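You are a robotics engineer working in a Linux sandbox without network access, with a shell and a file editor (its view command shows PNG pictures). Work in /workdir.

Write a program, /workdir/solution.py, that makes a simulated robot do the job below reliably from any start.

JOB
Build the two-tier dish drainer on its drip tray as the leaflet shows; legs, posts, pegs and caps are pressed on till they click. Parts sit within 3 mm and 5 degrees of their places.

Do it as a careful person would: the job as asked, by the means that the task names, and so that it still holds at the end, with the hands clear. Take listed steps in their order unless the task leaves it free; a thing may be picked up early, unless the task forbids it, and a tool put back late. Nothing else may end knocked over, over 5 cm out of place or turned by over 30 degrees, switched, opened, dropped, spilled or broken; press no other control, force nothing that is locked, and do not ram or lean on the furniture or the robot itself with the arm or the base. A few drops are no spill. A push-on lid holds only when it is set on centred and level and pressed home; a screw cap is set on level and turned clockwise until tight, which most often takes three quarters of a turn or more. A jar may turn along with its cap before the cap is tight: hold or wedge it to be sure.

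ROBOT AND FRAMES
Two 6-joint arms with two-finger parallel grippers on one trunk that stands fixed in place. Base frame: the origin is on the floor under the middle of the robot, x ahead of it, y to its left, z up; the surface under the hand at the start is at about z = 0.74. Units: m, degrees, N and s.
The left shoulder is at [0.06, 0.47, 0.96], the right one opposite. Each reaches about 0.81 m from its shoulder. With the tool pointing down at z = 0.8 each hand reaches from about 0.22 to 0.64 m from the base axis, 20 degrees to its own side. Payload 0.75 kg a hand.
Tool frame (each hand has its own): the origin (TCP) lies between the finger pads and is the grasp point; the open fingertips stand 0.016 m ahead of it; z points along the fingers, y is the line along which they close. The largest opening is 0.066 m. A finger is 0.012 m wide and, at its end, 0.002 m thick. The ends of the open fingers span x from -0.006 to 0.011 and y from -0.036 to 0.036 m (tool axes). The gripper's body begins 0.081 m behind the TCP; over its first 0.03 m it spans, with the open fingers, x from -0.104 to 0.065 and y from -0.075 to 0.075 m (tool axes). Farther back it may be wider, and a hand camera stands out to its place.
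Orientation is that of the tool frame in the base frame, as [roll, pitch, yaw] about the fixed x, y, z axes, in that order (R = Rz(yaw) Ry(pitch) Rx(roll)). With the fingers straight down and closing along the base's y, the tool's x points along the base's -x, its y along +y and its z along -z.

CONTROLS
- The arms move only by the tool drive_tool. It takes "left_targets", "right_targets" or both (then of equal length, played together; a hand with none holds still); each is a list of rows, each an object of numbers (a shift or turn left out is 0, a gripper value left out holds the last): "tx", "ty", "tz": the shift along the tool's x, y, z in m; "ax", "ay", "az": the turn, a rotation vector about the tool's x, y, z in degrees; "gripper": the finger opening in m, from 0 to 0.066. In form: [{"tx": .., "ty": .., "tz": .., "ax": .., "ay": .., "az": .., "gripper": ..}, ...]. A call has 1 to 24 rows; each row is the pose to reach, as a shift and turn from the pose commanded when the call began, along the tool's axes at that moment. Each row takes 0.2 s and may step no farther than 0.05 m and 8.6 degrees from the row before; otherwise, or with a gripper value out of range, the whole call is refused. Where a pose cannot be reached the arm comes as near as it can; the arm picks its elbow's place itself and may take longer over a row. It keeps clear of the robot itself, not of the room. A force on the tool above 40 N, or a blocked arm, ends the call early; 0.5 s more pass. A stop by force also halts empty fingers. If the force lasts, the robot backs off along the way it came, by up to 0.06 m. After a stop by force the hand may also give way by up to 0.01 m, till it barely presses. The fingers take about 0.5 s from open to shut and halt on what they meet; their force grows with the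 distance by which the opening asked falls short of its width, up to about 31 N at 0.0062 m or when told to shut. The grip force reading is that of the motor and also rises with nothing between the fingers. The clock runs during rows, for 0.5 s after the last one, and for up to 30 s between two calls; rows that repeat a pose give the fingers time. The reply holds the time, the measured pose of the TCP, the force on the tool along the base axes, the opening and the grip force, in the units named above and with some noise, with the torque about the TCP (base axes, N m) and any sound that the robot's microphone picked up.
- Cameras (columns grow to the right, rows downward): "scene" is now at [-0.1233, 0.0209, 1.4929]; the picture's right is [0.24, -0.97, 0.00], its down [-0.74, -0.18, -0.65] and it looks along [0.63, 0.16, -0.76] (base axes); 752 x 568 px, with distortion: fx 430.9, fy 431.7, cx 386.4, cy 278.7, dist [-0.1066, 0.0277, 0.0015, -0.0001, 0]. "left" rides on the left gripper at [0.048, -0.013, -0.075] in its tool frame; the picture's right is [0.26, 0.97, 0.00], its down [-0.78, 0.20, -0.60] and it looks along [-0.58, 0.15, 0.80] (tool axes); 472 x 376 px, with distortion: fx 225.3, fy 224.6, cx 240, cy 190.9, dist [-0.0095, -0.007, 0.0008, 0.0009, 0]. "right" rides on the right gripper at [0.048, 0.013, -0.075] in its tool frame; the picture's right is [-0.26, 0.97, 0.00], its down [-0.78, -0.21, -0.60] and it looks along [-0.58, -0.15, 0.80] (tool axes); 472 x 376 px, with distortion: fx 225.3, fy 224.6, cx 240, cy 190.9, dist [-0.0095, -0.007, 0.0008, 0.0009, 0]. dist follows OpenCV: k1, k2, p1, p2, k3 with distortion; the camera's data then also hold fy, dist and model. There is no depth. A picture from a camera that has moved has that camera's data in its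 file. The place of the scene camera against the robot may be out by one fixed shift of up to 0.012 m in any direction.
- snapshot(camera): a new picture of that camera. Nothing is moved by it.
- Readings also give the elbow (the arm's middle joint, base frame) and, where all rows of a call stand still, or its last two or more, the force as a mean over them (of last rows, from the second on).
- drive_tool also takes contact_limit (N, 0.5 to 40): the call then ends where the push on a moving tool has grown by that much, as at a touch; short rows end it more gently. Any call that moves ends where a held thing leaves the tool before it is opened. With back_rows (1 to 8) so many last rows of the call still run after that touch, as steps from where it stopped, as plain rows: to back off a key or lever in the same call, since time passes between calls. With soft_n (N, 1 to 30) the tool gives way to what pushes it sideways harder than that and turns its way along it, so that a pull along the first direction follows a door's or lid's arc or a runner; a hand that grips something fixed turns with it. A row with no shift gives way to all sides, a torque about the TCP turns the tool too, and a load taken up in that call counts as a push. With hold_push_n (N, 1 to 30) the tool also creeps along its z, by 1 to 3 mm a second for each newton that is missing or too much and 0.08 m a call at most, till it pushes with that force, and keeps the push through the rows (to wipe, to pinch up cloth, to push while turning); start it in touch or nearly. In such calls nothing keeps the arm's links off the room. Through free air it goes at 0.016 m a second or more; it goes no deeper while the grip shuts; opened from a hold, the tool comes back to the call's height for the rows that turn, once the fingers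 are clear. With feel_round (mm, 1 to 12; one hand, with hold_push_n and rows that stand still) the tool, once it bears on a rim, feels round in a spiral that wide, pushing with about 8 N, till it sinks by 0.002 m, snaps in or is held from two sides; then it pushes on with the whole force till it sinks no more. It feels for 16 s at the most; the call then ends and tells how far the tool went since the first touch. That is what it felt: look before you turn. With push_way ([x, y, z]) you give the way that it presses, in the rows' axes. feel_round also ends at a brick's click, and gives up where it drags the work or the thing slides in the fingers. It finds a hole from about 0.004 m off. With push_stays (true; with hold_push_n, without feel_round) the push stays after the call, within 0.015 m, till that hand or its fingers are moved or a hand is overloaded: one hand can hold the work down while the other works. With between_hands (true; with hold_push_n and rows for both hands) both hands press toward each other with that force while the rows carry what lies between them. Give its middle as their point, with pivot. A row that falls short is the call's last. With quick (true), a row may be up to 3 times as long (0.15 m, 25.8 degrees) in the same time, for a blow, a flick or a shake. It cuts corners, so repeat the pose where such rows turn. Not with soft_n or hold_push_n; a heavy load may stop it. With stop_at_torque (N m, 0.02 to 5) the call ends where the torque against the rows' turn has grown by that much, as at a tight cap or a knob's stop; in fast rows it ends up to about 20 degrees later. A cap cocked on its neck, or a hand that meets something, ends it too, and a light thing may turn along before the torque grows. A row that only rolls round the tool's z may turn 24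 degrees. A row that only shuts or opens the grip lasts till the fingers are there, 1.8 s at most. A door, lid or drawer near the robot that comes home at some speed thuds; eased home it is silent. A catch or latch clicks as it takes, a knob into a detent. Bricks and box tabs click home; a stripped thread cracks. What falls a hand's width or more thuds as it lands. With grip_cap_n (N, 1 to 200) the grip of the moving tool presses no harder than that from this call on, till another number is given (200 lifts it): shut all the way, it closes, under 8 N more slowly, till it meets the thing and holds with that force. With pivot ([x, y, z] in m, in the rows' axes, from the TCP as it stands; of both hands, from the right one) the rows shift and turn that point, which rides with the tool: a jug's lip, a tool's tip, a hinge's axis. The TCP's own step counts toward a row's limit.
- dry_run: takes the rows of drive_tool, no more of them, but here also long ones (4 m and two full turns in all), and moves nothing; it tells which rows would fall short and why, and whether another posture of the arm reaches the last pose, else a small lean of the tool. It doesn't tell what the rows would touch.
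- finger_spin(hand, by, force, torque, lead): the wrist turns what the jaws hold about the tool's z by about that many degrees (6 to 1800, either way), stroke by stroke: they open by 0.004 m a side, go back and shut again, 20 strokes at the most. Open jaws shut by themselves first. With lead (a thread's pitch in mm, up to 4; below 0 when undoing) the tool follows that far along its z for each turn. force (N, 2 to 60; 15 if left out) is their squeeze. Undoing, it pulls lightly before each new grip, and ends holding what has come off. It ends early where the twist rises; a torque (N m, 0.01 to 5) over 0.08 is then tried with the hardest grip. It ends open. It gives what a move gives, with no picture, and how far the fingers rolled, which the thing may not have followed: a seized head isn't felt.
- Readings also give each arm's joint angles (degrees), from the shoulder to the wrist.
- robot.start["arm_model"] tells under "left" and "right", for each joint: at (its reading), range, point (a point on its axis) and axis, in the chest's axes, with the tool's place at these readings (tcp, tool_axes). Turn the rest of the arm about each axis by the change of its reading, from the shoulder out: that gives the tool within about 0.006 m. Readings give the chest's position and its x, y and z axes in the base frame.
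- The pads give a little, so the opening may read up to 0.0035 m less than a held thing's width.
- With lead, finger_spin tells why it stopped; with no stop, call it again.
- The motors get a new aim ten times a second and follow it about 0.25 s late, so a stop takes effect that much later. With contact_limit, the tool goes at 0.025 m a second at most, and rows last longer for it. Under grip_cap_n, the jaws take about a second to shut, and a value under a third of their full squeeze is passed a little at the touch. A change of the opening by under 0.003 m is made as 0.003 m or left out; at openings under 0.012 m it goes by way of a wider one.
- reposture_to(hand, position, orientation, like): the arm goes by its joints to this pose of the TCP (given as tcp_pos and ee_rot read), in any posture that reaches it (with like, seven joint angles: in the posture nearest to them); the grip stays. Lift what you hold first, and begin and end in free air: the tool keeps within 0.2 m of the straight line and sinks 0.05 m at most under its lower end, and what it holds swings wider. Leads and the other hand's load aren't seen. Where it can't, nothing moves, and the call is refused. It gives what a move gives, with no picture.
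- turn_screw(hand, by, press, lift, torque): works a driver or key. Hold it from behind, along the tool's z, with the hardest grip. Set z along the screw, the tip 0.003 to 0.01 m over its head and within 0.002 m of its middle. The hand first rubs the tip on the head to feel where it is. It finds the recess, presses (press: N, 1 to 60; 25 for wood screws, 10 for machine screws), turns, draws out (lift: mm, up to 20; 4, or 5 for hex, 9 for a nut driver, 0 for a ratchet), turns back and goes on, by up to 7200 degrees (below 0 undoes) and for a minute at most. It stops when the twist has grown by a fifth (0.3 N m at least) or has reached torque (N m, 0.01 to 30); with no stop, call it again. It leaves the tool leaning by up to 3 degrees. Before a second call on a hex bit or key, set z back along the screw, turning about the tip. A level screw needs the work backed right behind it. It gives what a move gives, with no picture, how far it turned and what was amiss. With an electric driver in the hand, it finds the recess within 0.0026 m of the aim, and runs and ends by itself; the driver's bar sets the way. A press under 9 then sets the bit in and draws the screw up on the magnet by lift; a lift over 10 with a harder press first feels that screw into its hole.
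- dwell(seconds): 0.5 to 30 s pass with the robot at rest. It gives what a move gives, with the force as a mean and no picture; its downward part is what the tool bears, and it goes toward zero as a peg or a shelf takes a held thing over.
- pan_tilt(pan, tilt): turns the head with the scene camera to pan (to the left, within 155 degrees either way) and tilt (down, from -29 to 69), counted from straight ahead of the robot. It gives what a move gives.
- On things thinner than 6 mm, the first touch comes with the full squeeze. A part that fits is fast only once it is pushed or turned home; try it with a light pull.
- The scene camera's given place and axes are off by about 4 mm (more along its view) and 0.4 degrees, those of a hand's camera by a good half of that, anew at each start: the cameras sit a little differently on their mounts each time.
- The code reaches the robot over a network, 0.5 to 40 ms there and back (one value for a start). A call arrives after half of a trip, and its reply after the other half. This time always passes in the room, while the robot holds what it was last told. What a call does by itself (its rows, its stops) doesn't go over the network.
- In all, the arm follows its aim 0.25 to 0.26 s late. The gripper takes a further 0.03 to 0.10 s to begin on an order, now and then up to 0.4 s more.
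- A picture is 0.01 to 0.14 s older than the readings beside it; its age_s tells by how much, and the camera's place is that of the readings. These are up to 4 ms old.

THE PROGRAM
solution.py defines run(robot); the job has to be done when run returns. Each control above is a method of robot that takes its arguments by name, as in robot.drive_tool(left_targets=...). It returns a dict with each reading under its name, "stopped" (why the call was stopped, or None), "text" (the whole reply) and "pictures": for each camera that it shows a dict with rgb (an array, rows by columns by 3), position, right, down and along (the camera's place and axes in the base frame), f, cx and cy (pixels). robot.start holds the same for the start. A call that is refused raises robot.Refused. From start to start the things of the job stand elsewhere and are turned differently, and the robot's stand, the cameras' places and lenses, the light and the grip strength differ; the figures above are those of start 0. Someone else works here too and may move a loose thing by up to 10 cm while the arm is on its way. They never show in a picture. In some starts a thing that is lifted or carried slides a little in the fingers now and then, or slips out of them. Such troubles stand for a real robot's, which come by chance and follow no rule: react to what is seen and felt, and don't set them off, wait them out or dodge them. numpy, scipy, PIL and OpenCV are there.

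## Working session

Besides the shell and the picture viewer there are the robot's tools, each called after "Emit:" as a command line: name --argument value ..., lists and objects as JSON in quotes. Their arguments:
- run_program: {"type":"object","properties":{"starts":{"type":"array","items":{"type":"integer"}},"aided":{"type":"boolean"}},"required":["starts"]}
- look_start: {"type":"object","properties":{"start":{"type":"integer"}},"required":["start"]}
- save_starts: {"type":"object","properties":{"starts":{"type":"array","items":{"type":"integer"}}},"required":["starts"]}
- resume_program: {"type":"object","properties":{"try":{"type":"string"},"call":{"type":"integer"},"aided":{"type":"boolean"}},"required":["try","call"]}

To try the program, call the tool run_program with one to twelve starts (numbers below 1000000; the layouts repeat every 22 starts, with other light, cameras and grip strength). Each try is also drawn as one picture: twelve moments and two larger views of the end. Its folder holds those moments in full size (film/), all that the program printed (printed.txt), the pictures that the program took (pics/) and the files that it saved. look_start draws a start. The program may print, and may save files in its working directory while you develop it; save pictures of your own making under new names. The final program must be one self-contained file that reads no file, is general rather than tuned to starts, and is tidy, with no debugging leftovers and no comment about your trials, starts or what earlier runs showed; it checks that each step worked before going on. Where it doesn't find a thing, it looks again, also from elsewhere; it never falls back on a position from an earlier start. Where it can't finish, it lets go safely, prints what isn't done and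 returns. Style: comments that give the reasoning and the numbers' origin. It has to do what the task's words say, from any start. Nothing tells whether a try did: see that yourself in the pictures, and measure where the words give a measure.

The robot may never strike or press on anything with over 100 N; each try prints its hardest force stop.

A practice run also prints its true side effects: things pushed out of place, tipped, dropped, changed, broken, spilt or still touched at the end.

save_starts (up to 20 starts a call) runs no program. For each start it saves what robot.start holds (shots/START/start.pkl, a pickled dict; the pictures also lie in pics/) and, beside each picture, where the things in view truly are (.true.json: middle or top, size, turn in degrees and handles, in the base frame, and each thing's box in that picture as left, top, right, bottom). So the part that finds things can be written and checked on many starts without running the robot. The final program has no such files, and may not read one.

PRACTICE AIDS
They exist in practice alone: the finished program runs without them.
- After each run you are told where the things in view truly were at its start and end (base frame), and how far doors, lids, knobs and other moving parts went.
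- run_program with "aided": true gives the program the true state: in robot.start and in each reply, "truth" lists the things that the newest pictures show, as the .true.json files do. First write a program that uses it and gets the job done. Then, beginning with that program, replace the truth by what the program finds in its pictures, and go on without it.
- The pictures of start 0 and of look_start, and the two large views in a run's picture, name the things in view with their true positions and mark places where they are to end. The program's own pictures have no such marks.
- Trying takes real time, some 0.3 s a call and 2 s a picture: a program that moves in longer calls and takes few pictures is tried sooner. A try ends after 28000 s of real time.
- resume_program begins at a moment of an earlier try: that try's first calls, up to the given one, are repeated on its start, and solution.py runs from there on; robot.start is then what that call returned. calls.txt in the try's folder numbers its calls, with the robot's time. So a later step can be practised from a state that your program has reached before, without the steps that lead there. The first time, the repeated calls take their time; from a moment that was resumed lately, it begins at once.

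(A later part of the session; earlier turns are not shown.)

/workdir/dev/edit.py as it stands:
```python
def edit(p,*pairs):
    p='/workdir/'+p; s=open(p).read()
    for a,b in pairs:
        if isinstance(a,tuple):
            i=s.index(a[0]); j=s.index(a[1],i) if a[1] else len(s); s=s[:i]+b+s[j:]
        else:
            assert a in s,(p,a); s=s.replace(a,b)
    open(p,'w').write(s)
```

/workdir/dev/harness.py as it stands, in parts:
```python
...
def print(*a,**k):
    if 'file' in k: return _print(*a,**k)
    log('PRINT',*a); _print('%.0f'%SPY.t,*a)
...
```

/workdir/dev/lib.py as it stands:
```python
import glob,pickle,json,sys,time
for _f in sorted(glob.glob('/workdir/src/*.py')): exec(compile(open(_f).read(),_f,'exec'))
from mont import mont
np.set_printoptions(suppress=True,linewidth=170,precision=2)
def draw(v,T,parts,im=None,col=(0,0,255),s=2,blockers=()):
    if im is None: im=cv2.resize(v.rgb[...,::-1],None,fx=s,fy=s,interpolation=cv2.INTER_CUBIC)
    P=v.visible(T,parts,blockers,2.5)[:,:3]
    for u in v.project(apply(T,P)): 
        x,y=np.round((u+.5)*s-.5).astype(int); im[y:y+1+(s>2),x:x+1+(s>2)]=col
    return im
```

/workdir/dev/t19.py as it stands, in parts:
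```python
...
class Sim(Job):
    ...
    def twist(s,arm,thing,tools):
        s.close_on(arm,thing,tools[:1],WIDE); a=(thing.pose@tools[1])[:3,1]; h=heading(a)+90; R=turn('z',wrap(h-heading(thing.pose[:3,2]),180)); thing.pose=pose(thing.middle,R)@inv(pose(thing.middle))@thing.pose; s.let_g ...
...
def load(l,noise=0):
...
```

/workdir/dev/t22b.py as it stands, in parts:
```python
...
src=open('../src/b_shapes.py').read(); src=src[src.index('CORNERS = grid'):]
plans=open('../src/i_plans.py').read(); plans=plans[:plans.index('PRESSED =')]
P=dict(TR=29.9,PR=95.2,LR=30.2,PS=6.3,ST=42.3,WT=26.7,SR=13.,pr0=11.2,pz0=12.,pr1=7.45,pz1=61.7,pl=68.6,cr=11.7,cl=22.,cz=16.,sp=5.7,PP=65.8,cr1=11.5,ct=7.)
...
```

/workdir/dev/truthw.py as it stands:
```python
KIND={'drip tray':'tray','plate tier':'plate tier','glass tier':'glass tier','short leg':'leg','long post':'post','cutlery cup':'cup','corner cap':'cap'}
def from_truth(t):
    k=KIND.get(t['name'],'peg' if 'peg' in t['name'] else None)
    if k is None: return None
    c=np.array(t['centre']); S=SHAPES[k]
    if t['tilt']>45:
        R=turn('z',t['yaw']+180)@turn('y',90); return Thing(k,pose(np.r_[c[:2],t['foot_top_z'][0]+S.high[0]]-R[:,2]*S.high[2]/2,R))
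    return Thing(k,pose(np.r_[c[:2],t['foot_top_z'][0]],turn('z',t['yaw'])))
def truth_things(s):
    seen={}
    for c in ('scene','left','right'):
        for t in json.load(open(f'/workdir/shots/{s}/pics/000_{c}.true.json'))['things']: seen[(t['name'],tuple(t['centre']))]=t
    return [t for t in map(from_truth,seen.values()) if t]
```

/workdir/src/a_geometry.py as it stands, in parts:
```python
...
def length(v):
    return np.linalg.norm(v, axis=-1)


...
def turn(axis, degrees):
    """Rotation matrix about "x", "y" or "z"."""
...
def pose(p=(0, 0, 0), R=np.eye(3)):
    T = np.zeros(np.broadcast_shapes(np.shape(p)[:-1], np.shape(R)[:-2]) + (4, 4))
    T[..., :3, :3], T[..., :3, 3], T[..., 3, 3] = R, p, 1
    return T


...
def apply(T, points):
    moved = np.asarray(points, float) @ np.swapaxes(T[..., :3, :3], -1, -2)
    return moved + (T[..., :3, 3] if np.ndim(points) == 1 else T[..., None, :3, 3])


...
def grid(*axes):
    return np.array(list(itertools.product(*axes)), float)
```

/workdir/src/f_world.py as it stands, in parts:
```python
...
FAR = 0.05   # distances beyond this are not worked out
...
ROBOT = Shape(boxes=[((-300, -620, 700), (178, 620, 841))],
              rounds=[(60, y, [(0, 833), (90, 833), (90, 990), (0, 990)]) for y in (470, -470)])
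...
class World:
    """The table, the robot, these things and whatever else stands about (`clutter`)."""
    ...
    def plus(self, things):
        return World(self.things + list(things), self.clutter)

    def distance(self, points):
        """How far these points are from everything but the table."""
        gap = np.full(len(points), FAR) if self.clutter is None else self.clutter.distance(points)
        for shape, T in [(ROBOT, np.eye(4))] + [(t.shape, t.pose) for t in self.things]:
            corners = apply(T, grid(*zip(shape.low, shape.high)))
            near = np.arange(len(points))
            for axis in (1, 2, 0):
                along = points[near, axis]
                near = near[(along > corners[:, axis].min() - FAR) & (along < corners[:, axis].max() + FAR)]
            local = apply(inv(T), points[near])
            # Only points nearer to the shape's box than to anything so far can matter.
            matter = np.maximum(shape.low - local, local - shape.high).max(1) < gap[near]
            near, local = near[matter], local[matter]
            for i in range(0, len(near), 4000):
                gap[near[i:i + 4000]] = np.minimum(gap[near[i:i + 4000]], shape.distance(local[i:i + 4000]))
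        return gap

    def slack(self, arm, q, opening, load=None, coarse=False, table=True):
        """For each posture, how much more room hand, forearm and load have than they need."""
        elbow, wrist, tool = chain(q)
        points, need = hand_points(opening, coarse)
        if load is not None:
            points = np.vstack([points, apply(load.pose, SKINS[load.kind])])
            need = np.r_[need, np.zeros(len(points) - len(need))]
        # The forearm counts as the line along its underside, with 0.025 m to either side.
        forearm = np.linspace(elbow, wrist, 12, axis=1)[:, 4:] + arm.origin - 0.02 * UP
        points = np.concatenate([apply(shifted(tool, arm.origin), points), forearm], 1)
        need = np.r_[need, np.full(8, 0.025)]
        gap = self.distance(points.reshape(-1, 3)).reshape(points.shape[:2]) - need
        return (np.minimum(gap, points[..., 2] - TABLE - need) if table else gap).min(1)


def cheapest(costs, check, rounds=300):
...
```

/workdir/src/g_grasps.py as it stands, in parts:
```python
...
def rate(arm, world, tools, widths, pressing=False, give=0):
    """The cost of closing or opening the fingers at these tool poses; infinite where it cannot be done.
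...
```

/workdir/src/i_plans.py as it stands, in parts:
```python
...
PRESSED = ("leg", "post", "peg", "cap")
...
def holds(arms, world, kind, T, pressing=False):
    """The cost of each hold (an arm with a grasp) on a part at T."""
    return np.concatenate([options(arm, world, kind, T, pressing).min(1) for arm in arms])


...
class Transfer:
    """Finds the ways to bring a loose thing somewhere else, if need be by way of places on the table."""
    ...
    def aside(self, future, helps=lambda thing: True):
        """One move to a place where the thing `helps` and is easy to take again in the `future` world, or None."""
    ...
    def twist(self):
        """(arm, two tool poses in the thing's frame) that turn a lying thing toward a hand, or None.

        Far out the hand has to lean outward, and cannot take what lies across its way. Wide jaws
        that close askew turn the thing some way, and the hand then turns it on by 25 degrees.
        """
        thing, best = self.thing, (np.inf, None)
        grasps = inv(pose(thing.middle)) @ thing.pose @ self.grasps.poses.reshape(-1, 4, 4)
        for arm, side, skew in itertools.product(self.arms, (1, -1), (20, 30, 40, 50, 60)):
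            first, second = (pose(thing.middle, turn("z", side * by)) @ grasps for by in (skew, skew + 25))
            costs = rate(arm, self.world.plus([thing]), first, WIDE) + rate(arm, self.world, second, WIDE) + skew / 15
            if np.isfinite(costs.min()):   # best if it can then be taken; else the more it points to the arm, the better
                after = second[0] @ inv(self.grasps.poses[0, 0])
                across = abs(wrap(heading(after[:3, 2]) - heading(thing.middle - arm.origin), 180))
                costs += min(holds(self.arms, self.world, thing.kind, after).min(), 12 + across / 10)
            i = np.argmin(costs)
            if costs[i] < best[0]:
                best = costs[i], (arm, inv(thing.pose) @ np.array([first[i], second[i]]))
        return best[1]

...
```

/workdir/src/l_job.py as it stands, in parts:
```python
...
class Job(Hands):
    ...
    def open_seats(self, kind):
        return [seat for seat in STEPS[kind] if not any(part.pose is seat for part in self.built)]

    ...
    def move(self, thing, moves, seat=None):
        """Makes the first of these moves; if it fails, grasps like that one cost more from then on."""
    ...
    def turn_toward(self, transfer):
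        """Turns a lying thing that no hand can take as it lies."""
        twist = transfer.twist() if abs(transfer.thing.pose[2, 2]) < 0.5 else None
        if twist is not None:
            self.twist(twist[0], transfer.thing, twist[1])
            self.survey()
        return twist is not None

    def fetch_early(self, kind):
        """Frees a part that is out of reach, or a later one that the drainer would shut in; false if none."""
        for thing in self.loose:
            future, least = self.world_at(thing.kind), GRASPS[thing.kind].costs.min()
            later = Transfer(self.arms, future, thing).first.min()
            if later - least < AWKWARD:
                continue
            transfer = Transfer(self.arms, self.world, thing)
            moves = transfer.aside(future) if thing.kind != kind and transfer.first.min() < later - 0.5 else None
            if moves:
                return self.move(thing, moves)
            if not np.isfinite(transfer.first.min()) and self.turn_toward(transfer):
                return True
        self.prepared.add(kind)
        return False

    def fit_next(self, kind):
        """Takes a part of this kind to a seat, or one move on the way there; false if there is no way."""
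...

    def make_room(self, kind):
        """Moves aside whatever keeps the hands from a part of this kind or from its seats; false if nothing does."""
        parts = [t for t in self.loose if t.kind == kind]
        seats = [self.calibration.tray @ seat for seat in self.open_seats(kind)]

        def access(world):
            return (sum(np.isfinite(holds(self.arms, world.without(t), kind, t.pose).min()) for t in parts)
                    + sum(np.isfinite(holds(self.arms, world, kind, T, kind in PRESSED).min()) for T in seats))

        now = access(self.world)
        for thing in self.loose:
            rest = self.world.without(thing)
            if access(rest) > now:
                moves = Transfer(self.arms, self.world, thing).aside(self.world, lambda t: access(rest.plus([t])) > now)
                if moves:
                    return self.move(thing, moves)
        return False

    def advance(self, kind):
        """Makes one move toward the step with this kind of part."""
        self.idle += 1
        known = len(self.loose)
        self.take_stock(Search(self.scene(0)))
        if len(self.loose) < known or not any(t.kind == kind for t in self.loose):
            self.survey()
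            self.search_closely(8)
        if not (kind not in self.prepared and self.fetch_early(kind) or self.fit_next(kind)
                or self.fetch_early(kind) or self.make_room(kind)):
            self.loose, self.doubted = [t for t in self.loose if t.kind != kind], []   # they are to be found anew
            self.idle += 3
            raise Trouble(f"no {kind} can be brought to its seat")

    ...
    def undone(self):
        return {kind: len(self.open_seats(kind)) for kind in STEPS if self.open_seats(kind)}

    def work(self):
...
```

```bash
cd /workdir/dev; cat > t30.py <<'EOF'
from t19 import *
for noise in (0,1,2):
    J=load(11,noise); J.loose=list(J.all); th=[t for t in J.loose if t.kind=='leg'][1]; print(th.middle,J.arms[0].errors[[1,2,4,12,13]])
    T=Transfer(J.arms,J.world,th); a=J.arms[0]
    grasps = inv(pose(th.middle)) @ th.pose @ T.grasps.poses.reshape(-1, 4, 4)
    for by in range(-110,111,10):
        tools=pose(th.middle,turn('z',by))@grasps
        print('%d:%.0f/%.0f/%.0f'%(by,rate(a,None,tools,WIDE).min(),rate(a,T.world,tools,WIDE).min(),rate(a,J.world,tools,WIDE).min()),end=' ')
    print()
for t in J.loose: 
    if length(t.middle-th.middle)<.2: print(t.kind,t.middle)
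EOF
python t30.py; python - <<'EOF'
import cv2
i=cv2.imread('/workdir/shots/11/pics/000_scene.png'); cv2.imwrite('/tmp/a.png',cv2.resize(i[80:400,150:650],None,fx=2,fy=2,interpolation=cv2.INTER_CUBIC))
EOF
```

```text
[0.65 0.06 0.75] [0. 0. 0. 0. 0.]
-110:inf/inf/inf -100:inf/inf/inf -90:1/inf/inf -80:1/inf/inf -70:1/inf/inf -60:1/inf/inf -50:2/inf/inf -40:inf/inf/inf -30:inf/inf/inf -20:inf/inf/inf -10:inf/inf/inf 0:inf/inf/inf 10:inf/inf/inf 20:inf/inf/inf 30:inf/inf/inf 40:inf/inf/inf 50:inf/inf/inf 60:inf/inf/inf 70:inf/inf/inf 80:3/inf/inf 90:1/inf/inf 100:1/inf/inf 110:1/inf/inf 
[0.65 0.06 0.75] [-0.84 -0.71  2.33 -0.   -0.  ]
-110:inf/inf/inf -100:inf/inf/inf -90:2/inf/inf -80:1/inf/inf -70:2/inf/inf -60:1/inf/inf -50:inf/inf/inf -40:inf/inf/inf -30:inf/inf/inf -20:inf/inf/inf -10:inf/inf/inf 0:inf/inf/inf 10:inf/inf/inf 20:inf/inf/inf 30:inf/inf/inf 40:inf/inf/inf 50:inf/inf/inf 60:inf/inf/inf 70:inf/inf/inf 80:inf/inf/inf 90:1/inf/inf 100:1/inf/inf 110:1/inf/inf 
[0.65 0.06 0.75] [ 0.8  -1.01 -1.6   0.    0.01]
-110:inf/inf/inf -100:inf/inf/inf -90:1/inf/inf -80:1/inf/inf -70:1/inf/inf -60:1/inf/inf -50:3/inf/inf -40:inf/inf/inf -30:inf/inf/inf -20:inf/inf/inf -10:inf/inf/inf 0:inf/inf/inf 10:inf/inf/inf 20:inf/inf/inf 30:inf/inf/inf 40:inf/inf/inf 50:inf/inf/inf 60:inf/inf/inf 70:inf/inf/inf 80:3/inf/inf 90:1/inf/inf 100:1/inf/inf 110:1/inf/inf 
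leg [0.65 0.06 0.75]
post [0.58 0.23 0.8 ]
post [0.57 0.17 0.8 ]
post [0.57 0.12 0.8 ]
```

View /tmp/a.png

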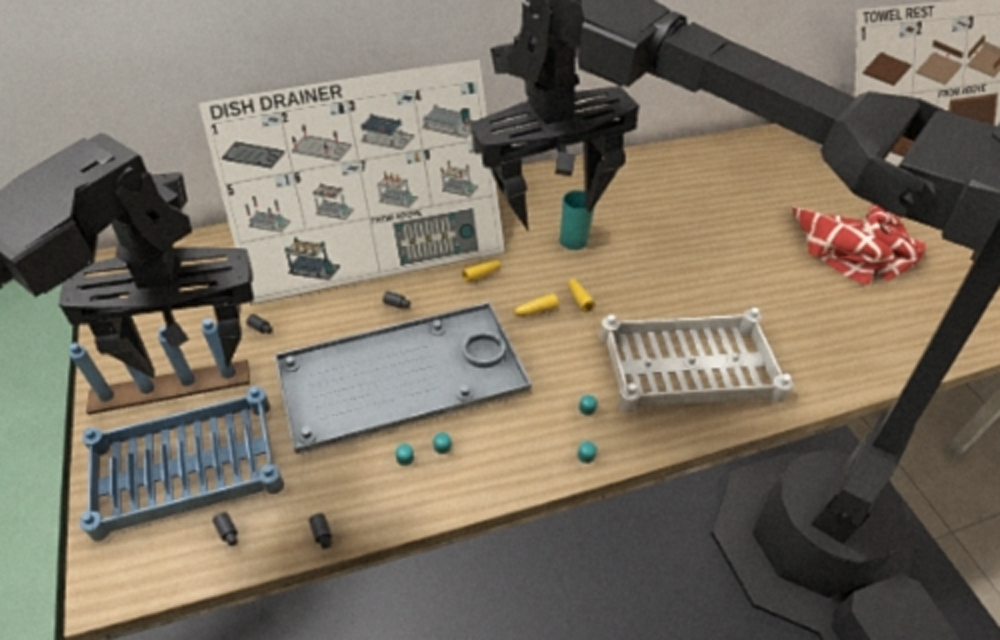

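```bash
cd /workdir/dev; python - <<'EOF'
from edit import edit
edit('src/l_job.py',
(("    def make_room","    def advance"),'''    def make_room(self, thing, seat=None):
        """Moves aside one of the loose things that keep the hands from this one, or from its seat; false if none do."""
        def allows(world):
            if seat is not None:
                return np.isfinite(holds(self.arms, world, thing.kind, self.calibration.tray @ seat, thing.kind in PRESSED).min())
            transfer = Transfer(self.arms, world, thing)
            return np.isfinite(transfer.first.min()) or transfer.twist() is not None

        world, in_the_way = World(self.drainer, self.clutter), []
        if allows(self.world) or not allows(world):
            return False
        for other in self.loose:
            if allows(world.plus([other])):
                world = world.plus([other])
            else:
                in_the_way.append(other)
        for other in in_the_way:
            moves = Transfer(self.arms, self.world, other).aside(self.world, lambda t: allows(world.plus([t])))
            if moves:
                return self.move(other, moves)
        return False

'''),
("""        if not (kind not in self.prepared and self.fetch_early(kind) or self.fit_next(kind)
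                or self.fetch_early(kind) or self.make_room(kind)):
""","""        blocked = [(t, seat) for t in self.loose if t.kind == kind for seat in [None] + self.open_seats(kind)]
        if not (kind not in self.prepared and self.fetch_early(kind) or self.fit_next(kind)
                or self.fetch_early(kind) or any(self.make_room(*pair) for pair in blocked)):
"""),
("""            if not np.isfinite(transfer.first.min()) and self.turn_toward(transfer):
                return True
""","""            if not np.isfinite(transfer.first.min()) and (
                    self.turn_toward(transfer) or thing.kind != kind and later == np.inf and self.make_room(thing)):
                return True
"""),
("        twist = transfer.twist() if abs(transfer.thing.pose[2, 2]) < 0.5 else None\n","        twist = transfer.twist()\n"))
edit('src/i_plans.py',("""        thing, best = self.thing, (np.inf, None)
""","""        thing, best = self.thing, (np.inf, None)
        if abs(thing.pose[2, 2]) > 0.5:
            return None
"""))
EOF
python - <<'EOF'
import cProfile,pstats
from t19 import *
J=load(11,1); lib.print=lambda x:setattr(J,'out',J.out+' [%s]'%x[23:])
cProfile.run('J.work()','/tmp/p'); print(J.undone(),J.out); pstats.Stats('/tmp/p').sort_stats('cumtime').print_stats(22)
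EOF
```

```text
{}  leg:r-52 leg:r-78>(28,0) leg:r-38 leg:l-48 pos:l-38>(53,45) pos:l-58>(28,10) TWIST leg leg:l-42 pla:l-36[0, 67] cup:r24 pos:r102 pos:l32 pos:l-58 pos:l12 gla:r-12[0, 0] peg:r78 peg:r-66 peg:r90>(53,-40) peg:r-42 cap:r12 cap:l32 cap:r12 cap:r32
Sat Dec 26 19:23:57 2026    /tmp/p

         7864282 function calls (7860187 primitive calls) in 93.096 seconds

   Ordered by: cumulative time
   List reduced from 354 to 22 due to restriction <22>

   ncalls  tottime  percall  cumtime  percall filename:lineno(function)
        1    0.000    0.000   93.096   93.096 {built-in method builtins.exec}
        1    0.000    0.000   93.096   93.096 <string>:1(<module>)
        1    0.000    0.000   93.096   93.096 /workdir/src/l_job.py:148(work)
       23    0.001    0.000   93.048    4.046 /workdir/src/l_job.py:108(advance)
     6694    0.744    0.000   83.091    0.012 /workdir/src/g_grasps.py:70(rate)
     3960    0.026    0.000   79.763    0.020 /workdir/src/i_plans.py:23(holds)
     7920    1.063    0.000   79.674    0.010 /workdir/src/g_grasps.py:94(options)
     3476    1.158    0.000   77.058    0.022 /workdir/src/f_world.py:63(slack)
     3528   27.548    0.008   72.570    0.021 /workdir/src/f_world.py:46(distance)
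       23    0.005    0.000   58.267    2.533 /workdir/src/l_job.py:67(fit_next)
      254    0.004    0.000   41.354    0.163 /workdir/src/i_plans.py:47(__init__)
       10    0.003    0.000   24.926    2.493 /workdir/src/l_job.py:50(fetch_early)
    30177   14.163    0.000   22.153    0.001 /workdir/src/b_shapes.py:27(distance)
     3528    3.583    0.001   12.992    0.004 /workdir/src/h_search.py:242(distance)
   664331   10.575    0.000   10.575    0.000 {method 'reduce' of 'numpy.ufunc' objects}
10887/7893    0.014    0.000    9.869    0.001 {built-in method builtins.any}
        4    0.000    0.000    9.854    2.463 /workdir/src/l_job.py:118(<genexpr>)
        2    0.001    0.000    9.854    4.927 /workdir/src/l_job.py:86(make_room)
     3580    9.139    0.003    9.139    0.003 {built-in method scipy.ndimage._nd_image.geometric_transform}
       22    0.000    0.000    8.288    0.377 /workdir/src/l_job.py:24(move)
       59    0.248    0.004    7.480    0.127 /workdir/src/f_world.py:78(cheapest)
```

```bash
cd /workdir/dev; python - <<'EOF'
from edit import edit
edit('src/f_world.py',
(("    def distance(self, points):","            local = apply"),'''    def distance(self, points, far=FAR):
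        """How far these points are from everything but the table, up to `far`."""
        gap = np.minimum(np.full(len(points), far), far if self.clutter is None else self.clutter.distance(points))
        x, y, z = points.T.copy()
        for shape, T in [(ROBOT, np.eye(4))] + [(t.shape, t.pose) for t in self.things]:
            corners = apply(T, grid(*zip(shape.low, shape.high)))
            low, high = corners.min(0) - far, corners.max(0) + far
            near = np.flatnonzero((x > low[0]) & (x < high[0]) & (y > low[1]) & (y < high[1]) & (z > low[2]) & (z < high[2]))
            if not len(near):
                continue
'''),
("""        need = np.r_[need, np.full(8, 0.025)]
        gap = self.distance(points.reshape(-1, 3)).reshape(points.shape[:2]) - need
        return (np.minimum(gap, points[..., 2] - TABLE - need) if table else gap).min(1)
""","""        need = np.r_[need, np.full(8, 0.025)]
        gap = np.hstack([self.distance(some.reshape(-1, 3), far).reshape(len(q), -1)
                         for some, far in ((points[:, :-8], 0.032), (points[:, -8:], FAR))]) - need
        return (np.minimum(gap, points[..., 2] - TABLE - need) if table else gap).min(1)
"""),
('''"""For each posture, how much more room hand, forearm and load have than they need."""''','''"""For each posture, how much more room hand, forearm and load have than they need, up to 0.024 m."""'''))
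EOF
(timeout 570 python t19.py 2 0 1 2 3 4 6 7 8 9 10 > /tmp/o0 2>&1 & timeout 570 python t19.py 2 18 19 20 21 11 12 13 17 16 > /tmp/o1 2>&1; wait) ; cat /tmp/o0 /tmp/o1 | sed 's/ \[no peg can be brought to its seat\]//g'
```

```text
0 72s ok  leg:l58 leg:l102>(53,60) leg:l-38 leg:l122>(53,60) leg:l-102>(33,35) leg:l45 leg:l-38 pla:l-12[0, 0] cup:l38 pos:l-12 pos:l24 pos:l-12 pos:l-12 gla:l-36[112, 0] peg:r102!4>(43,-10) peg:r114>(33,-15) peg:l-42 peg:l-45 peg:r-58 cap:l12 cap:l38 cap:l12 cap:l12
1 50s ok  TWIST leg leg:l128>(43,20) leg:l-45 leg:r-52 leg:l-48 leg:l-48 pla:l-24[0, 0] cup:r-32 pos:l24 pos:l-66 pos:l12 pos:l38 gla:r32[0, 0] peg:r-90>(33,-25) peg:r-52 peg:r-66 peg:r-42 cap:l24 cap:r24 cap:r45 cap:r12
2 57s ok  TWIST peg peg:r-52>(33,-25) leg:l-90>(48,30) leg:l48 leg:r52 leg:l52>(53,30) leg:l-12 leg:l-52 pla:l-12[0, 0] cup:r-24 pos:l-12 pos:l32 pos:l-12 pos:l-12 gla:r40[0, 0] peg:r-58 peg:r-58 peg:r24 cap:l12 cap:r32 cap:l12 cap:r12
3 54s ok  peg:r122>(53,-35) cap:r42>(28,-10) leg:l-90>(28,20) leg:r-42 leg:l58 leg:l66 leg:l-52 pla:l24[0, 0] cup:r-12 pos:l58 pos:l-12 pos:l32 pos:l12 gla:r24[0, 0] peg:r-42 peg:r-66 peg:r-42 cap:r24 cap:l24 cap:r12 cap:r38
4 63s ok  cap:r42>(58,-45) leg:r102>(28,-15) leg:r-66>(33,-10) leg:l45 leg:r-42 leg:l-38 leg:l-52 pla:l-12[0, 0] cup:r12 pos:l12 pos:l-42 pos:l12 pos:l24 gla:r40[0, 0] peg:r-52 peg:r-66 peg:r-42 cap:l38 cap:r32 cap:l12 cap:r12
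6 61s ok  leg:r58 leg:r58 leg:l-52 leg:r-48 pla:l-36[0, 67] cup:r-24 pos:l32 pos:l-38>(38,10) pos:r-38 pos:l38 pos:l-58 gla:r12[0, 0] peg:r114>(53,-50) peg:r-42 peg:r-102>(48,-45) peg:r-42 peg:r-102>(48,-45) peg:r-42 cap:r38 cap:r12 cap:r24 cap:r12
7 64s ok  peg:r114>(53,-40) TWIST peg peg:r-52>(28,-20) leg:r-52 leg:r-78>(28,0) leg:r-42 leg:r-42 leg:r122>(33,0) leg:l-42 pla:l-36[0, 67] cup:r12 pos:l-52>(38,10) pos:r-38 pos:l-42 pos:l-58 pos:l24 gla:r-12[0, 0] peg:r12 peg:r128>(43,-40) peg:r-42 peg:r-42 cap:r12 cap:l38 cap:r0 cap:r24
8 37s ok  leg:l-45 leg:l52 leg:l-52 leg:r52 pla:l0[0, 0] cup:r-12 pos:l12 pos:l38 pos:l12 pos:l-12 gla:r-36[112, 0] peg:l-45 peg:r-66 peg:r-42 cap:l24 cap:r42 cap:l0 cap:r24
9 45s ok  leg:r-48 leg:l-78>(33,20) leg:l58 leg:r-48 leg:l-38 pla:l-24[0, 0] cup:r12 pos:l52 pos:l-32 pos:l32 pos:l-12 gla:r-24[0, 0] peg:r78 peg:r102>(53,-50) peg:r-42 peg:r102>(53,-30) peg:r-42 cap:r24 cap:l24 cap:r12 cap:l12
10 44s ok  leg:r122>(28,-55) leg:r-45 leg:r45 leg:r-52 leg:r-52 pla:l-36[66, 0] cup:r38 pos:l-38>(38,10) pos:r-38 pos:l32 pos:l-58 pos:l12 gla:r12[0, 0] peg:r102>(48,-40) peg:r-42 peg:r-42 peg:r-42 cap:r12 cap:l32 cap:r12 cap:r24
18 56s ok  peg:r-52>(53,-35) leg:l58 leg:r-52 leg:l-66>(48,40) leg:l-38 leg:r-52 pla:l-36[0, 67] cup:r-12 pos:l-58!4 pos:l78>(38,10) pos:r-38 pos:l-24 pos:l-58 gla:r-12[0, 0] peg:r24 peg:r-58 peg:r-42 cap:l32 cap:r12 cap:r24 cap:r12
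19 55s ok  peg:r58>(53,-35) leg:l-78>(48,40) leg:l-38 leg:r58 leg:l-42 leg:r-52 pla:l-36[44, 0] cup:r-38 pos:l-38 pos:l-38>(38,15) pos:r-38 pos:l24 pos:l52 gla:r-12[0, 0] peg:r-42 peg:r-66 peg:r12 cap:l32 cap:r24 cap:r32 cap:r12
20 52s ok  cap:l38>(28,10) leg:l52 leg:r52 leg:r-48^3 leg:r-52 pla:l-12[0, 0] cup:r-12 pos:l12 pos:l-45 pos:l12 pos:l24 gla:r32[0, 0] peg:r-90>(48,-25) peg:r-52 peg:r-42 peg:r-42 cap:l12 cap:r38 cap:l12 cap:r12
21 38s {'peg': 1, 'cap': 4}  leg:l-42 leg:r52 leg:r-45 leg:r-48 pla:l-24[0, 0] cup:r12 pos:l32 pos:l-52 pos:l24 pos:l32 gla:r-24[0, 0] peg:r102>(53,-30) peg:r-66 peg:r-42
11 73s ok  leg:r-52 leg:r-78>(28,0) leg:r-38 leg:l-48 pos:l-38>(53,45) pos:l-58>(28,10) TWIST leg leg:l-42 pla:l-36[0, 67] cup:r24 pos:r102 pos:l32 pos:l-58 pos:l12 gla:r-12[0, 0] peg:r78 peg:r-66 peg:r-78>(53,-40) peg:r-42 cap:r12 cap:l32 cap:r12 cap:r32
12 45s {'peg': 2, 'cap': 4}  TWIST peg peg:r135>(53,-40) leg:r78>(38,-10) leg:l-66>(28,0) leg:l-42 leg:r-38 leg:l-52 leg:r-52 pla:l40[88, 0] cup:r12 pos:l42 pos:l-38>(38,10) pos:r-38 pos:l32 pos:l-38>(38,10) pos:r-38 gla:r24[0, 0] peg:r-42
13 13s {'leg': 1, 'plate tier': 1, 'cup': 1, 'post': 4, 'glass tier': 1, 'peg': 3, 'cap': 4}  cap:r32>(58,-50) leg:r-42 leg:l66 leg:r-48 [no leg can be brought to its seat] [no leg can be brought to its seat] [no leg can be brought to its seat]
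17 60s ok  cap:l32>(28,10) leg:r52 leg:l58 leg:l-90>(33,20) leg:l-45 leg:r-42 pla:l-12[0, 0] cup:r-38 pos:l32 pos:l12 pos:l0 pos:l12 gla:r-36[112, 0] peg:r114>(33,-15) peg:r66>(33,15) peg:l-12 peg:l-45 peg:r-45 cap:r38 cap:l12 cap:l12 cap:r24
16 38s {'peg': 2, 'cap': 4}  cap:r42>(53,-35) leg:l45 leg:r-42 leg:l-45 leg:r-52 pla:l46[112, 0] cup:r38 pos:l-48 pos:l45>(43,10) pos:r-48 pos:l-32 pos:l-48>(43,10) pos:r-48 gla:r24[0, 0] peg:r-42
```

```bash
cd /workdir; wc -l src/*.py; cat solution.py; cat dev/harness.py; cat dev/conf.json; ls dev runs | head -100
```

```text
   112 src/a_geometry.py
   199 src/b_shapes.py
   202 src/c_vision.py
   290 src/d_arm.py
    65 src/e_calibration.py
   137 src/f_world.py
   101 src/g_grasps.py
   247 src/h_search.py
   120 src/i_plans.py
   226 src/j_eyes.py
   202 src/k_hands.py
   158 src/l_job.py
  2059 total
exec(open('/workdir/dev/harness.py').read())
# dev only: logging around the real program
import glob,pickle,sys,time,json,traceback
for _f in sorted(glob.glob('/workdir/src/*.py')): exec(compile(open(_f).read(),_f,'exec'))
exec(open('/workdir/dev/truthw.py').read())
np.set_printoptions(suppress=True,linewidth=200,precision=1); np.seterr(all='ignore')
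LOG=open('log.txt','w'); FITS=[]
class Spy:
    def __init__(s,robot): s.r=robot; s.start=robot.start; s.Refused=robot.Refused; s.n=0; s.t=0; s.truth=robot.start.get('truth'); s.pic=None
    def __getattr__(s,name):
        f=getattr(s.r,name)
        def call(**k):
            drop=False
            if name=='drive_tool' and DROP[0]:
                key=list(k)[0]; rows=k[key]; n=FAULT.integers(1,max(len(rows)-2,2)); DROP[0]=False; drop=True
                k={key:[dict(r,gripper=0.066) if i>=n else r for i,r in enumerate(rows[:n+4])]}; log('INJECT drop at row',n,'of',len(rows))
            r=f(**k)
            if drop: r=dict(r,stopped='left the tool')
            s.n+=1; s.t=r.get('time',s.t); s.last=r
            if r.get('pictures'): s.pic=list(r['pictures'].values())[0]; s.truth=r.get('truth')
            extra=[l for l in r['text'].split('\n') if "joints allow" not in l and not any(l.startswith(p) for p in("left_",'right_','time','chest','head'))]
            if name!='snapshot' and (r['stopped'] or len(extra)>0): log('   [%s] %s | %s'%(name,r['stopped'],' / '.join(extra)[:300]))
            return r
        return call
SPY=None; DROP=[False]; CONF=json.load(open('/workdir/dev/conf.json')); FAULT=None
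def log(*a):
    print('%3d %6.1f'%(SPY.n,SPY.t) if SPY else '',*a,file=LOG); LOG.flush()
def six(T): return to_six(T)/np.repeat([MM,DEG],3)
_fit=View.fit
def fit(self,parts,expected,spread,blockers=(),tries=8):
    t=time.process_time(); f=_fit(self,parts,expected,spread,blockers,tries); names={id(v):k for k,v in SHAPES.items()}
    pk=[(names.get(id(s)),T) for s,T in parts]; bk=[(names.get(id(s)),T) for s,T in blockers]
    im=cv2.resize(self.rgb[...,::-1],None,fx=2,fy=2,interpolation=cv2.INTER_CUBIC)
    try:
        for u in self.project(apply(f.pose,self.visible(f.pose,parts,blockers,2.5)[:,:3])):
            x,y=np.round((u+.5)*2-.5).astype(int); im[y:y+1,x:x+1]=(0,0,255)
    except Exception as e: pass
    n=len(FITS); FITS.append(n); cv2.putText(im,'%d %s %.2f'%(n,pk[-1][0],f.share),(4,18),0,.6,(0,255,0),2); cv2.imwrite('fit%03d.jpg'%n,im,[cv2.IMWRITE_JPEG_QUALITY,92])
    pickle.dump(dict(pic=SPY.pic,pose=self.pose,free=self.free,parts=pk,blockers=bk,expected=expected,spread=spread,fit=f.pose),open('fit%03d.pkl'%n,'wb'))
    log('  fit',n,pk[-1][0],'share %.2f n %d'%(f.share,f.count),'off',six(inv(expected)@f.pose),'%.1fs'%(time.process_time()-t))
    LASTFIT[0]=six(inv(expected)@f.pose)
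    return f
LASTFIT=[0]
View.fit=fit
_follow=Arm.follow; MOVELOG=[]
def follow(self,waypoints,opening=None,pace=1.0,push=None):
    b=(self.name,self.reading.copy(),self.aim.copy(),np.array(waypoints)-self.errors[:6],push,self.load.kind if self.load else None,SPY.t)
    try: _follow(self,waypoints,opening,pace,push)
    finally: MOVELOG.append(b+(self.reading.copy(),None if self.aim is None else self.aim.copy(),self.force.copy(),SPY.t)); len(MOVELOG)%10==0 and pickle.dump(MOVELOG,open('moves.pkl','wb'))
Arm.follow=follow
def spy(robot):
    global SPY
    SPY=Spy(robot); return SPY

_print=print
def print(*a,**k):
    if 'file' in k: return _print(*a,**k)
    log('PRINT',*a); _print('%.0f'%SPY.t,*a)
def wrapm(cls,name,before=None,after=None):
    f=getattr(cls,name)
    def g(self,*a,**k):
        if before: before(self,*a,**k)
        t=time.process_time(); r=f(self,*a,**k)
        if after: after(self,r,time.process_time()-t,*a,**k)
        return r
    setattr(cls,name,g)
def true_near(thing):
    th=[t for t in (SPY.truth or []) if from_truth(t) and from_truth(t).kind==thing.kind]
    if not th: return None
    t=min(th,key=lambda t:length(np.array(t['centre'])-thing.middle)); d=(np.array(t['centre'])-thing.middle)*1e3; return '%s tilt %d'%(d,t['tilt']) if length(d)<50 else None
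wrapm(Job,'move',before=lambda s,t,m,seat=None:log('===== MOVE',t.kind,t.middle*1e3,'axis',t.pose[:3,2],' > '.join('%s lean %d at %s%s to %s'%(a.name,GRASPS[t.kind].leans[k],GRASPS[t.kind].points[k].astype(int).tolist(),'' if GRASPS[t.kind].firm[k] else ' tip','seat' if T is None else str(np.round(T[:3,3]*1e3).astype(int).tolist())+str(np.round(T[:3,2],1).tolist())) for a,k,T in m),'' if seat is None else seat[:3,3]*1e3))
wrapm(Hands,'twist',before=lambda s,a,t,tools:log('===== TWIST',a.name,t.kind,t.middle*1e3,'heading %.0f radial %.0f skew %.0f'%(heading(t.pose[:3,2]),heading(t.middle-a.origin),90-angle(tools[0][:3,1],UP))))
wrapm(Hands,'put_away',before=lambda s,a:log('===== PUT AWAY',a.load.kind))
wrapm(Eyes,'travel',before=lambda s,a,*x:a.load is not None and FAULT.random()<CONF['drop'].get(a.load.kind,0) and [s.park(o) for o in s.arms if o is not a] and DROP.__setitem__(0,True))
wrapm(Eyes,'search_closely',before=lambda s,n:any(map(s.missing,STEPS)) and log('===== SEARCH',n))
wrapm(Eyes,'see_loose',after=lambda s,r,dt,a,t:log(' loose',t.middle*1e3,'hd %.0f lead %.2f'%(heading(t.pose[:3,2]),t.lead),'truth-',true_near(t)))
wrapm(Eyes,'see_load',after=lambda s,r,dt,a,v:PRESS[0] is None and log(' load open %.1f'%(a.opening*1e3),'F %.0f'%a.reply[a.name+'_finger_force'],'truth-',true_near(Thing(a.load.kind,a.tool@a.load.pose))))
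wrapm(Eyes,'calibrate',after=lambda s,r,dt,a:log('errors',a.errors[:6],a.errors[6:9]*1e3,a.errors[9:12]/DEG,a.errors[12:]*1e3))
wrapm(Eyes,'take_stock',after=lambda s,r,dt,*a,**k:any(map(s.missing,STEPS)) and log('stock %.0fs'%dt,k,{k:s.missing(k) for k in STEPS if s.missing(k)}))
wrapm(Hands,'close_on',after=lambda s,r,dt,a,*x:log(' closed %.1f'%(a.opening*1e3),'off',six(inv(r)@a.tool),'q',a.q))
wrapm(Hands,'check_seat',after=lambda s,r,dt,a:log(' SEAT',s.built[-1].kind,LASTFIT[0],'truth-',true_near(s.drainer[-1])))
PRESS=[None]
wrapm(Hands,'feed',before=lambda s,a,T,tool:(PRESS.__setitem__(0,T),state(a,'start q %s'%a.q)),after=lambda s,r,dt,*a:r is None and (PRESS.__setitem__(0,None),log(' NOT FED')))
wrapm(Hands,'press',after=lambda s,r,dt,*a:(PRESS.__setitem__(0,None),log(' pressed',r)))
wrapm(Job,'recover',before=lambda s:PRESS.__setitem__(0,None))
def state(a,what):
    off=inv(PRESS[0])@a.tool@a.load.pose; log('  ',what,'at',off[:3,3]*1e3,'axis',off[:2,2]/DEG,'F',a.force,'open %.1f'%(a.opening*1e3))
wrapm(Hands,'push',after=lambda s,r,dt,a,T,tool,force:state(a,'push %s'%force))
_find=Search.find
def find(self,*a,**k):
    View.fit=_fit
    try: return _find(self,*a,**k)
    finally: View.fit=fit
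Search.find=find
def save_state(J):
    seats=[(k,[i for i,x in enumerate(STEPS[k]) if x is b.pose][0]) if b.kind!='tray' else None for b in J.built for k in [b.kind]]
    d=dict(job={k:v for k,v in J.__dict__.items() if k not in('robot','arms','calibration','built','loose','doubted','clutter')},
      arms=[{k:v for k,v in a.__dict__.items() if k not in('robot','errors','load')} for a in J.arms],values=J.calibration.values,spread=J.calibration.spread,seats=seats,
      loose=[(t.kind,t.pose,t.lead) for t in J.loose],clutter=J.clutter.__dict__,t=SPY.t)
    for a in d['arms']: a['reply']={k:v for k,v in a['reply'].items() if k!='pictures'}
    d['clutter']={k:(v.astype(np.float16) if v.dtype==float else v) for k,v in d['clutter'].items()}
    pickle.dump(d,open('state%d.pkl'%SPY.n,'wb')); log('STATE',SPY.n)
def load_state(J,path):
    d=pickle.load(open(path,'rb')); J.__dict__.update(d['job']); J.calibration.values[:]=d['values']; J.calibration.spread=d['spread']
    for a,x in zip(J.arms,d['arms']): a.__dict__.update(x)
    J.built=[Thing('tray',np.eye(4)) if x is None else Thing(x[0],STEPS[x[0]][x[1]]) for x in d['seats']]; J.loose=[Thing(*x) for x in d['loose']]
    J.clutter=Clutter.__new__(Clutter); J.clutter.__dict__.update({k:(v.astype(float) if v.dtype==np.float16 else v) for k,v in d['clutter'].items()})
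wrapm(Job,'advance',before=lambda s,k:save_state(s))
def run(robot):
    global FAULT
    FAULT=np.random.default_rng(int(robot.start['pictures']['scene']['rgb'].sum()) if robot.start['time']<1 else 1)
    J=Job(spy(robot))
    if robot.start['time']>1:
        path=open('/workdir/dev/resume.txt').read().strip(); load_state(J,path); SPY.n=int(path.split('state')[-1][:-4]); log('resumed',path,robot.start['time'])
        prep=Job.recover; first=[1]
        J.recover=lambda:first.pop() if first else prep(J)
    try: J.work()
    except BaseException: log(traceback.format_exc()); print('CRASH',traceback.format_exc()[-300:])
    try:
        if SPY.truth is not None and not J.undone(): J.travel(J.arms[0],J.viewpoints(J.arms[0],np.tile(J.drainer[-6].middle,(900,1)),np.random.default_rng(0))[0]); J.arms[0].look(); log('FINAL',[(t['name'],t['centre'],t['tilt']) for t in SPY.truth if t['tilt']]); J.park(J.arms[0])
    except Exception as e: log('final',e)
    print('built',len(J.built)-1,'of 18, cpu %.0f'%time.process_time())
{"drop":{}}
dev:
__pycache__
base.py
conf.json
dims.py
e_peg.py
e_settle.py
edit.py
exp1.py
exp2.py
exp3.py
fitfinger.py
fitfinger2.py
harness.py
lib.py
models0.py
models1.py
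models2.py
mont.py
old_j_hands.py
old_k_job.py
st.py
t1.py
t10.py
t11.py
t12.py
t13.py
t14.py
t15.py
t16.py
t17.py
t18.py
t18b.py
t19.py
t2.py
t20.py
t21.py
t22.py
t22b.py
t23.py
t24.py
t25.py
t26.py
t27.py
t28.py
t29.py
t3.py
t30.py
t4.py
t5.py
t6.py
t7.py
t8.py
t9.py
truthw.py

runs:
003_start0
004_start0
005_start0
006_start0
006_start1
006_start4
006_start8
007_start0
007_start20
007_start4
008_start20
008_start4
009_start20
009_start4
010_start4
011_start4
012_start4
013_start4
014_start4
015_start17
015_start4
016_start22
016_start23
016_start24
016_start25
016_start26
016_start27
016_start28
016_start29
016_start30
016_start31
016_start32
017_start44
017_start45
017_start46
017_start47
017_start48
017_start49
017_start50
017_start51
017_start52
017_start53
017_start54
```

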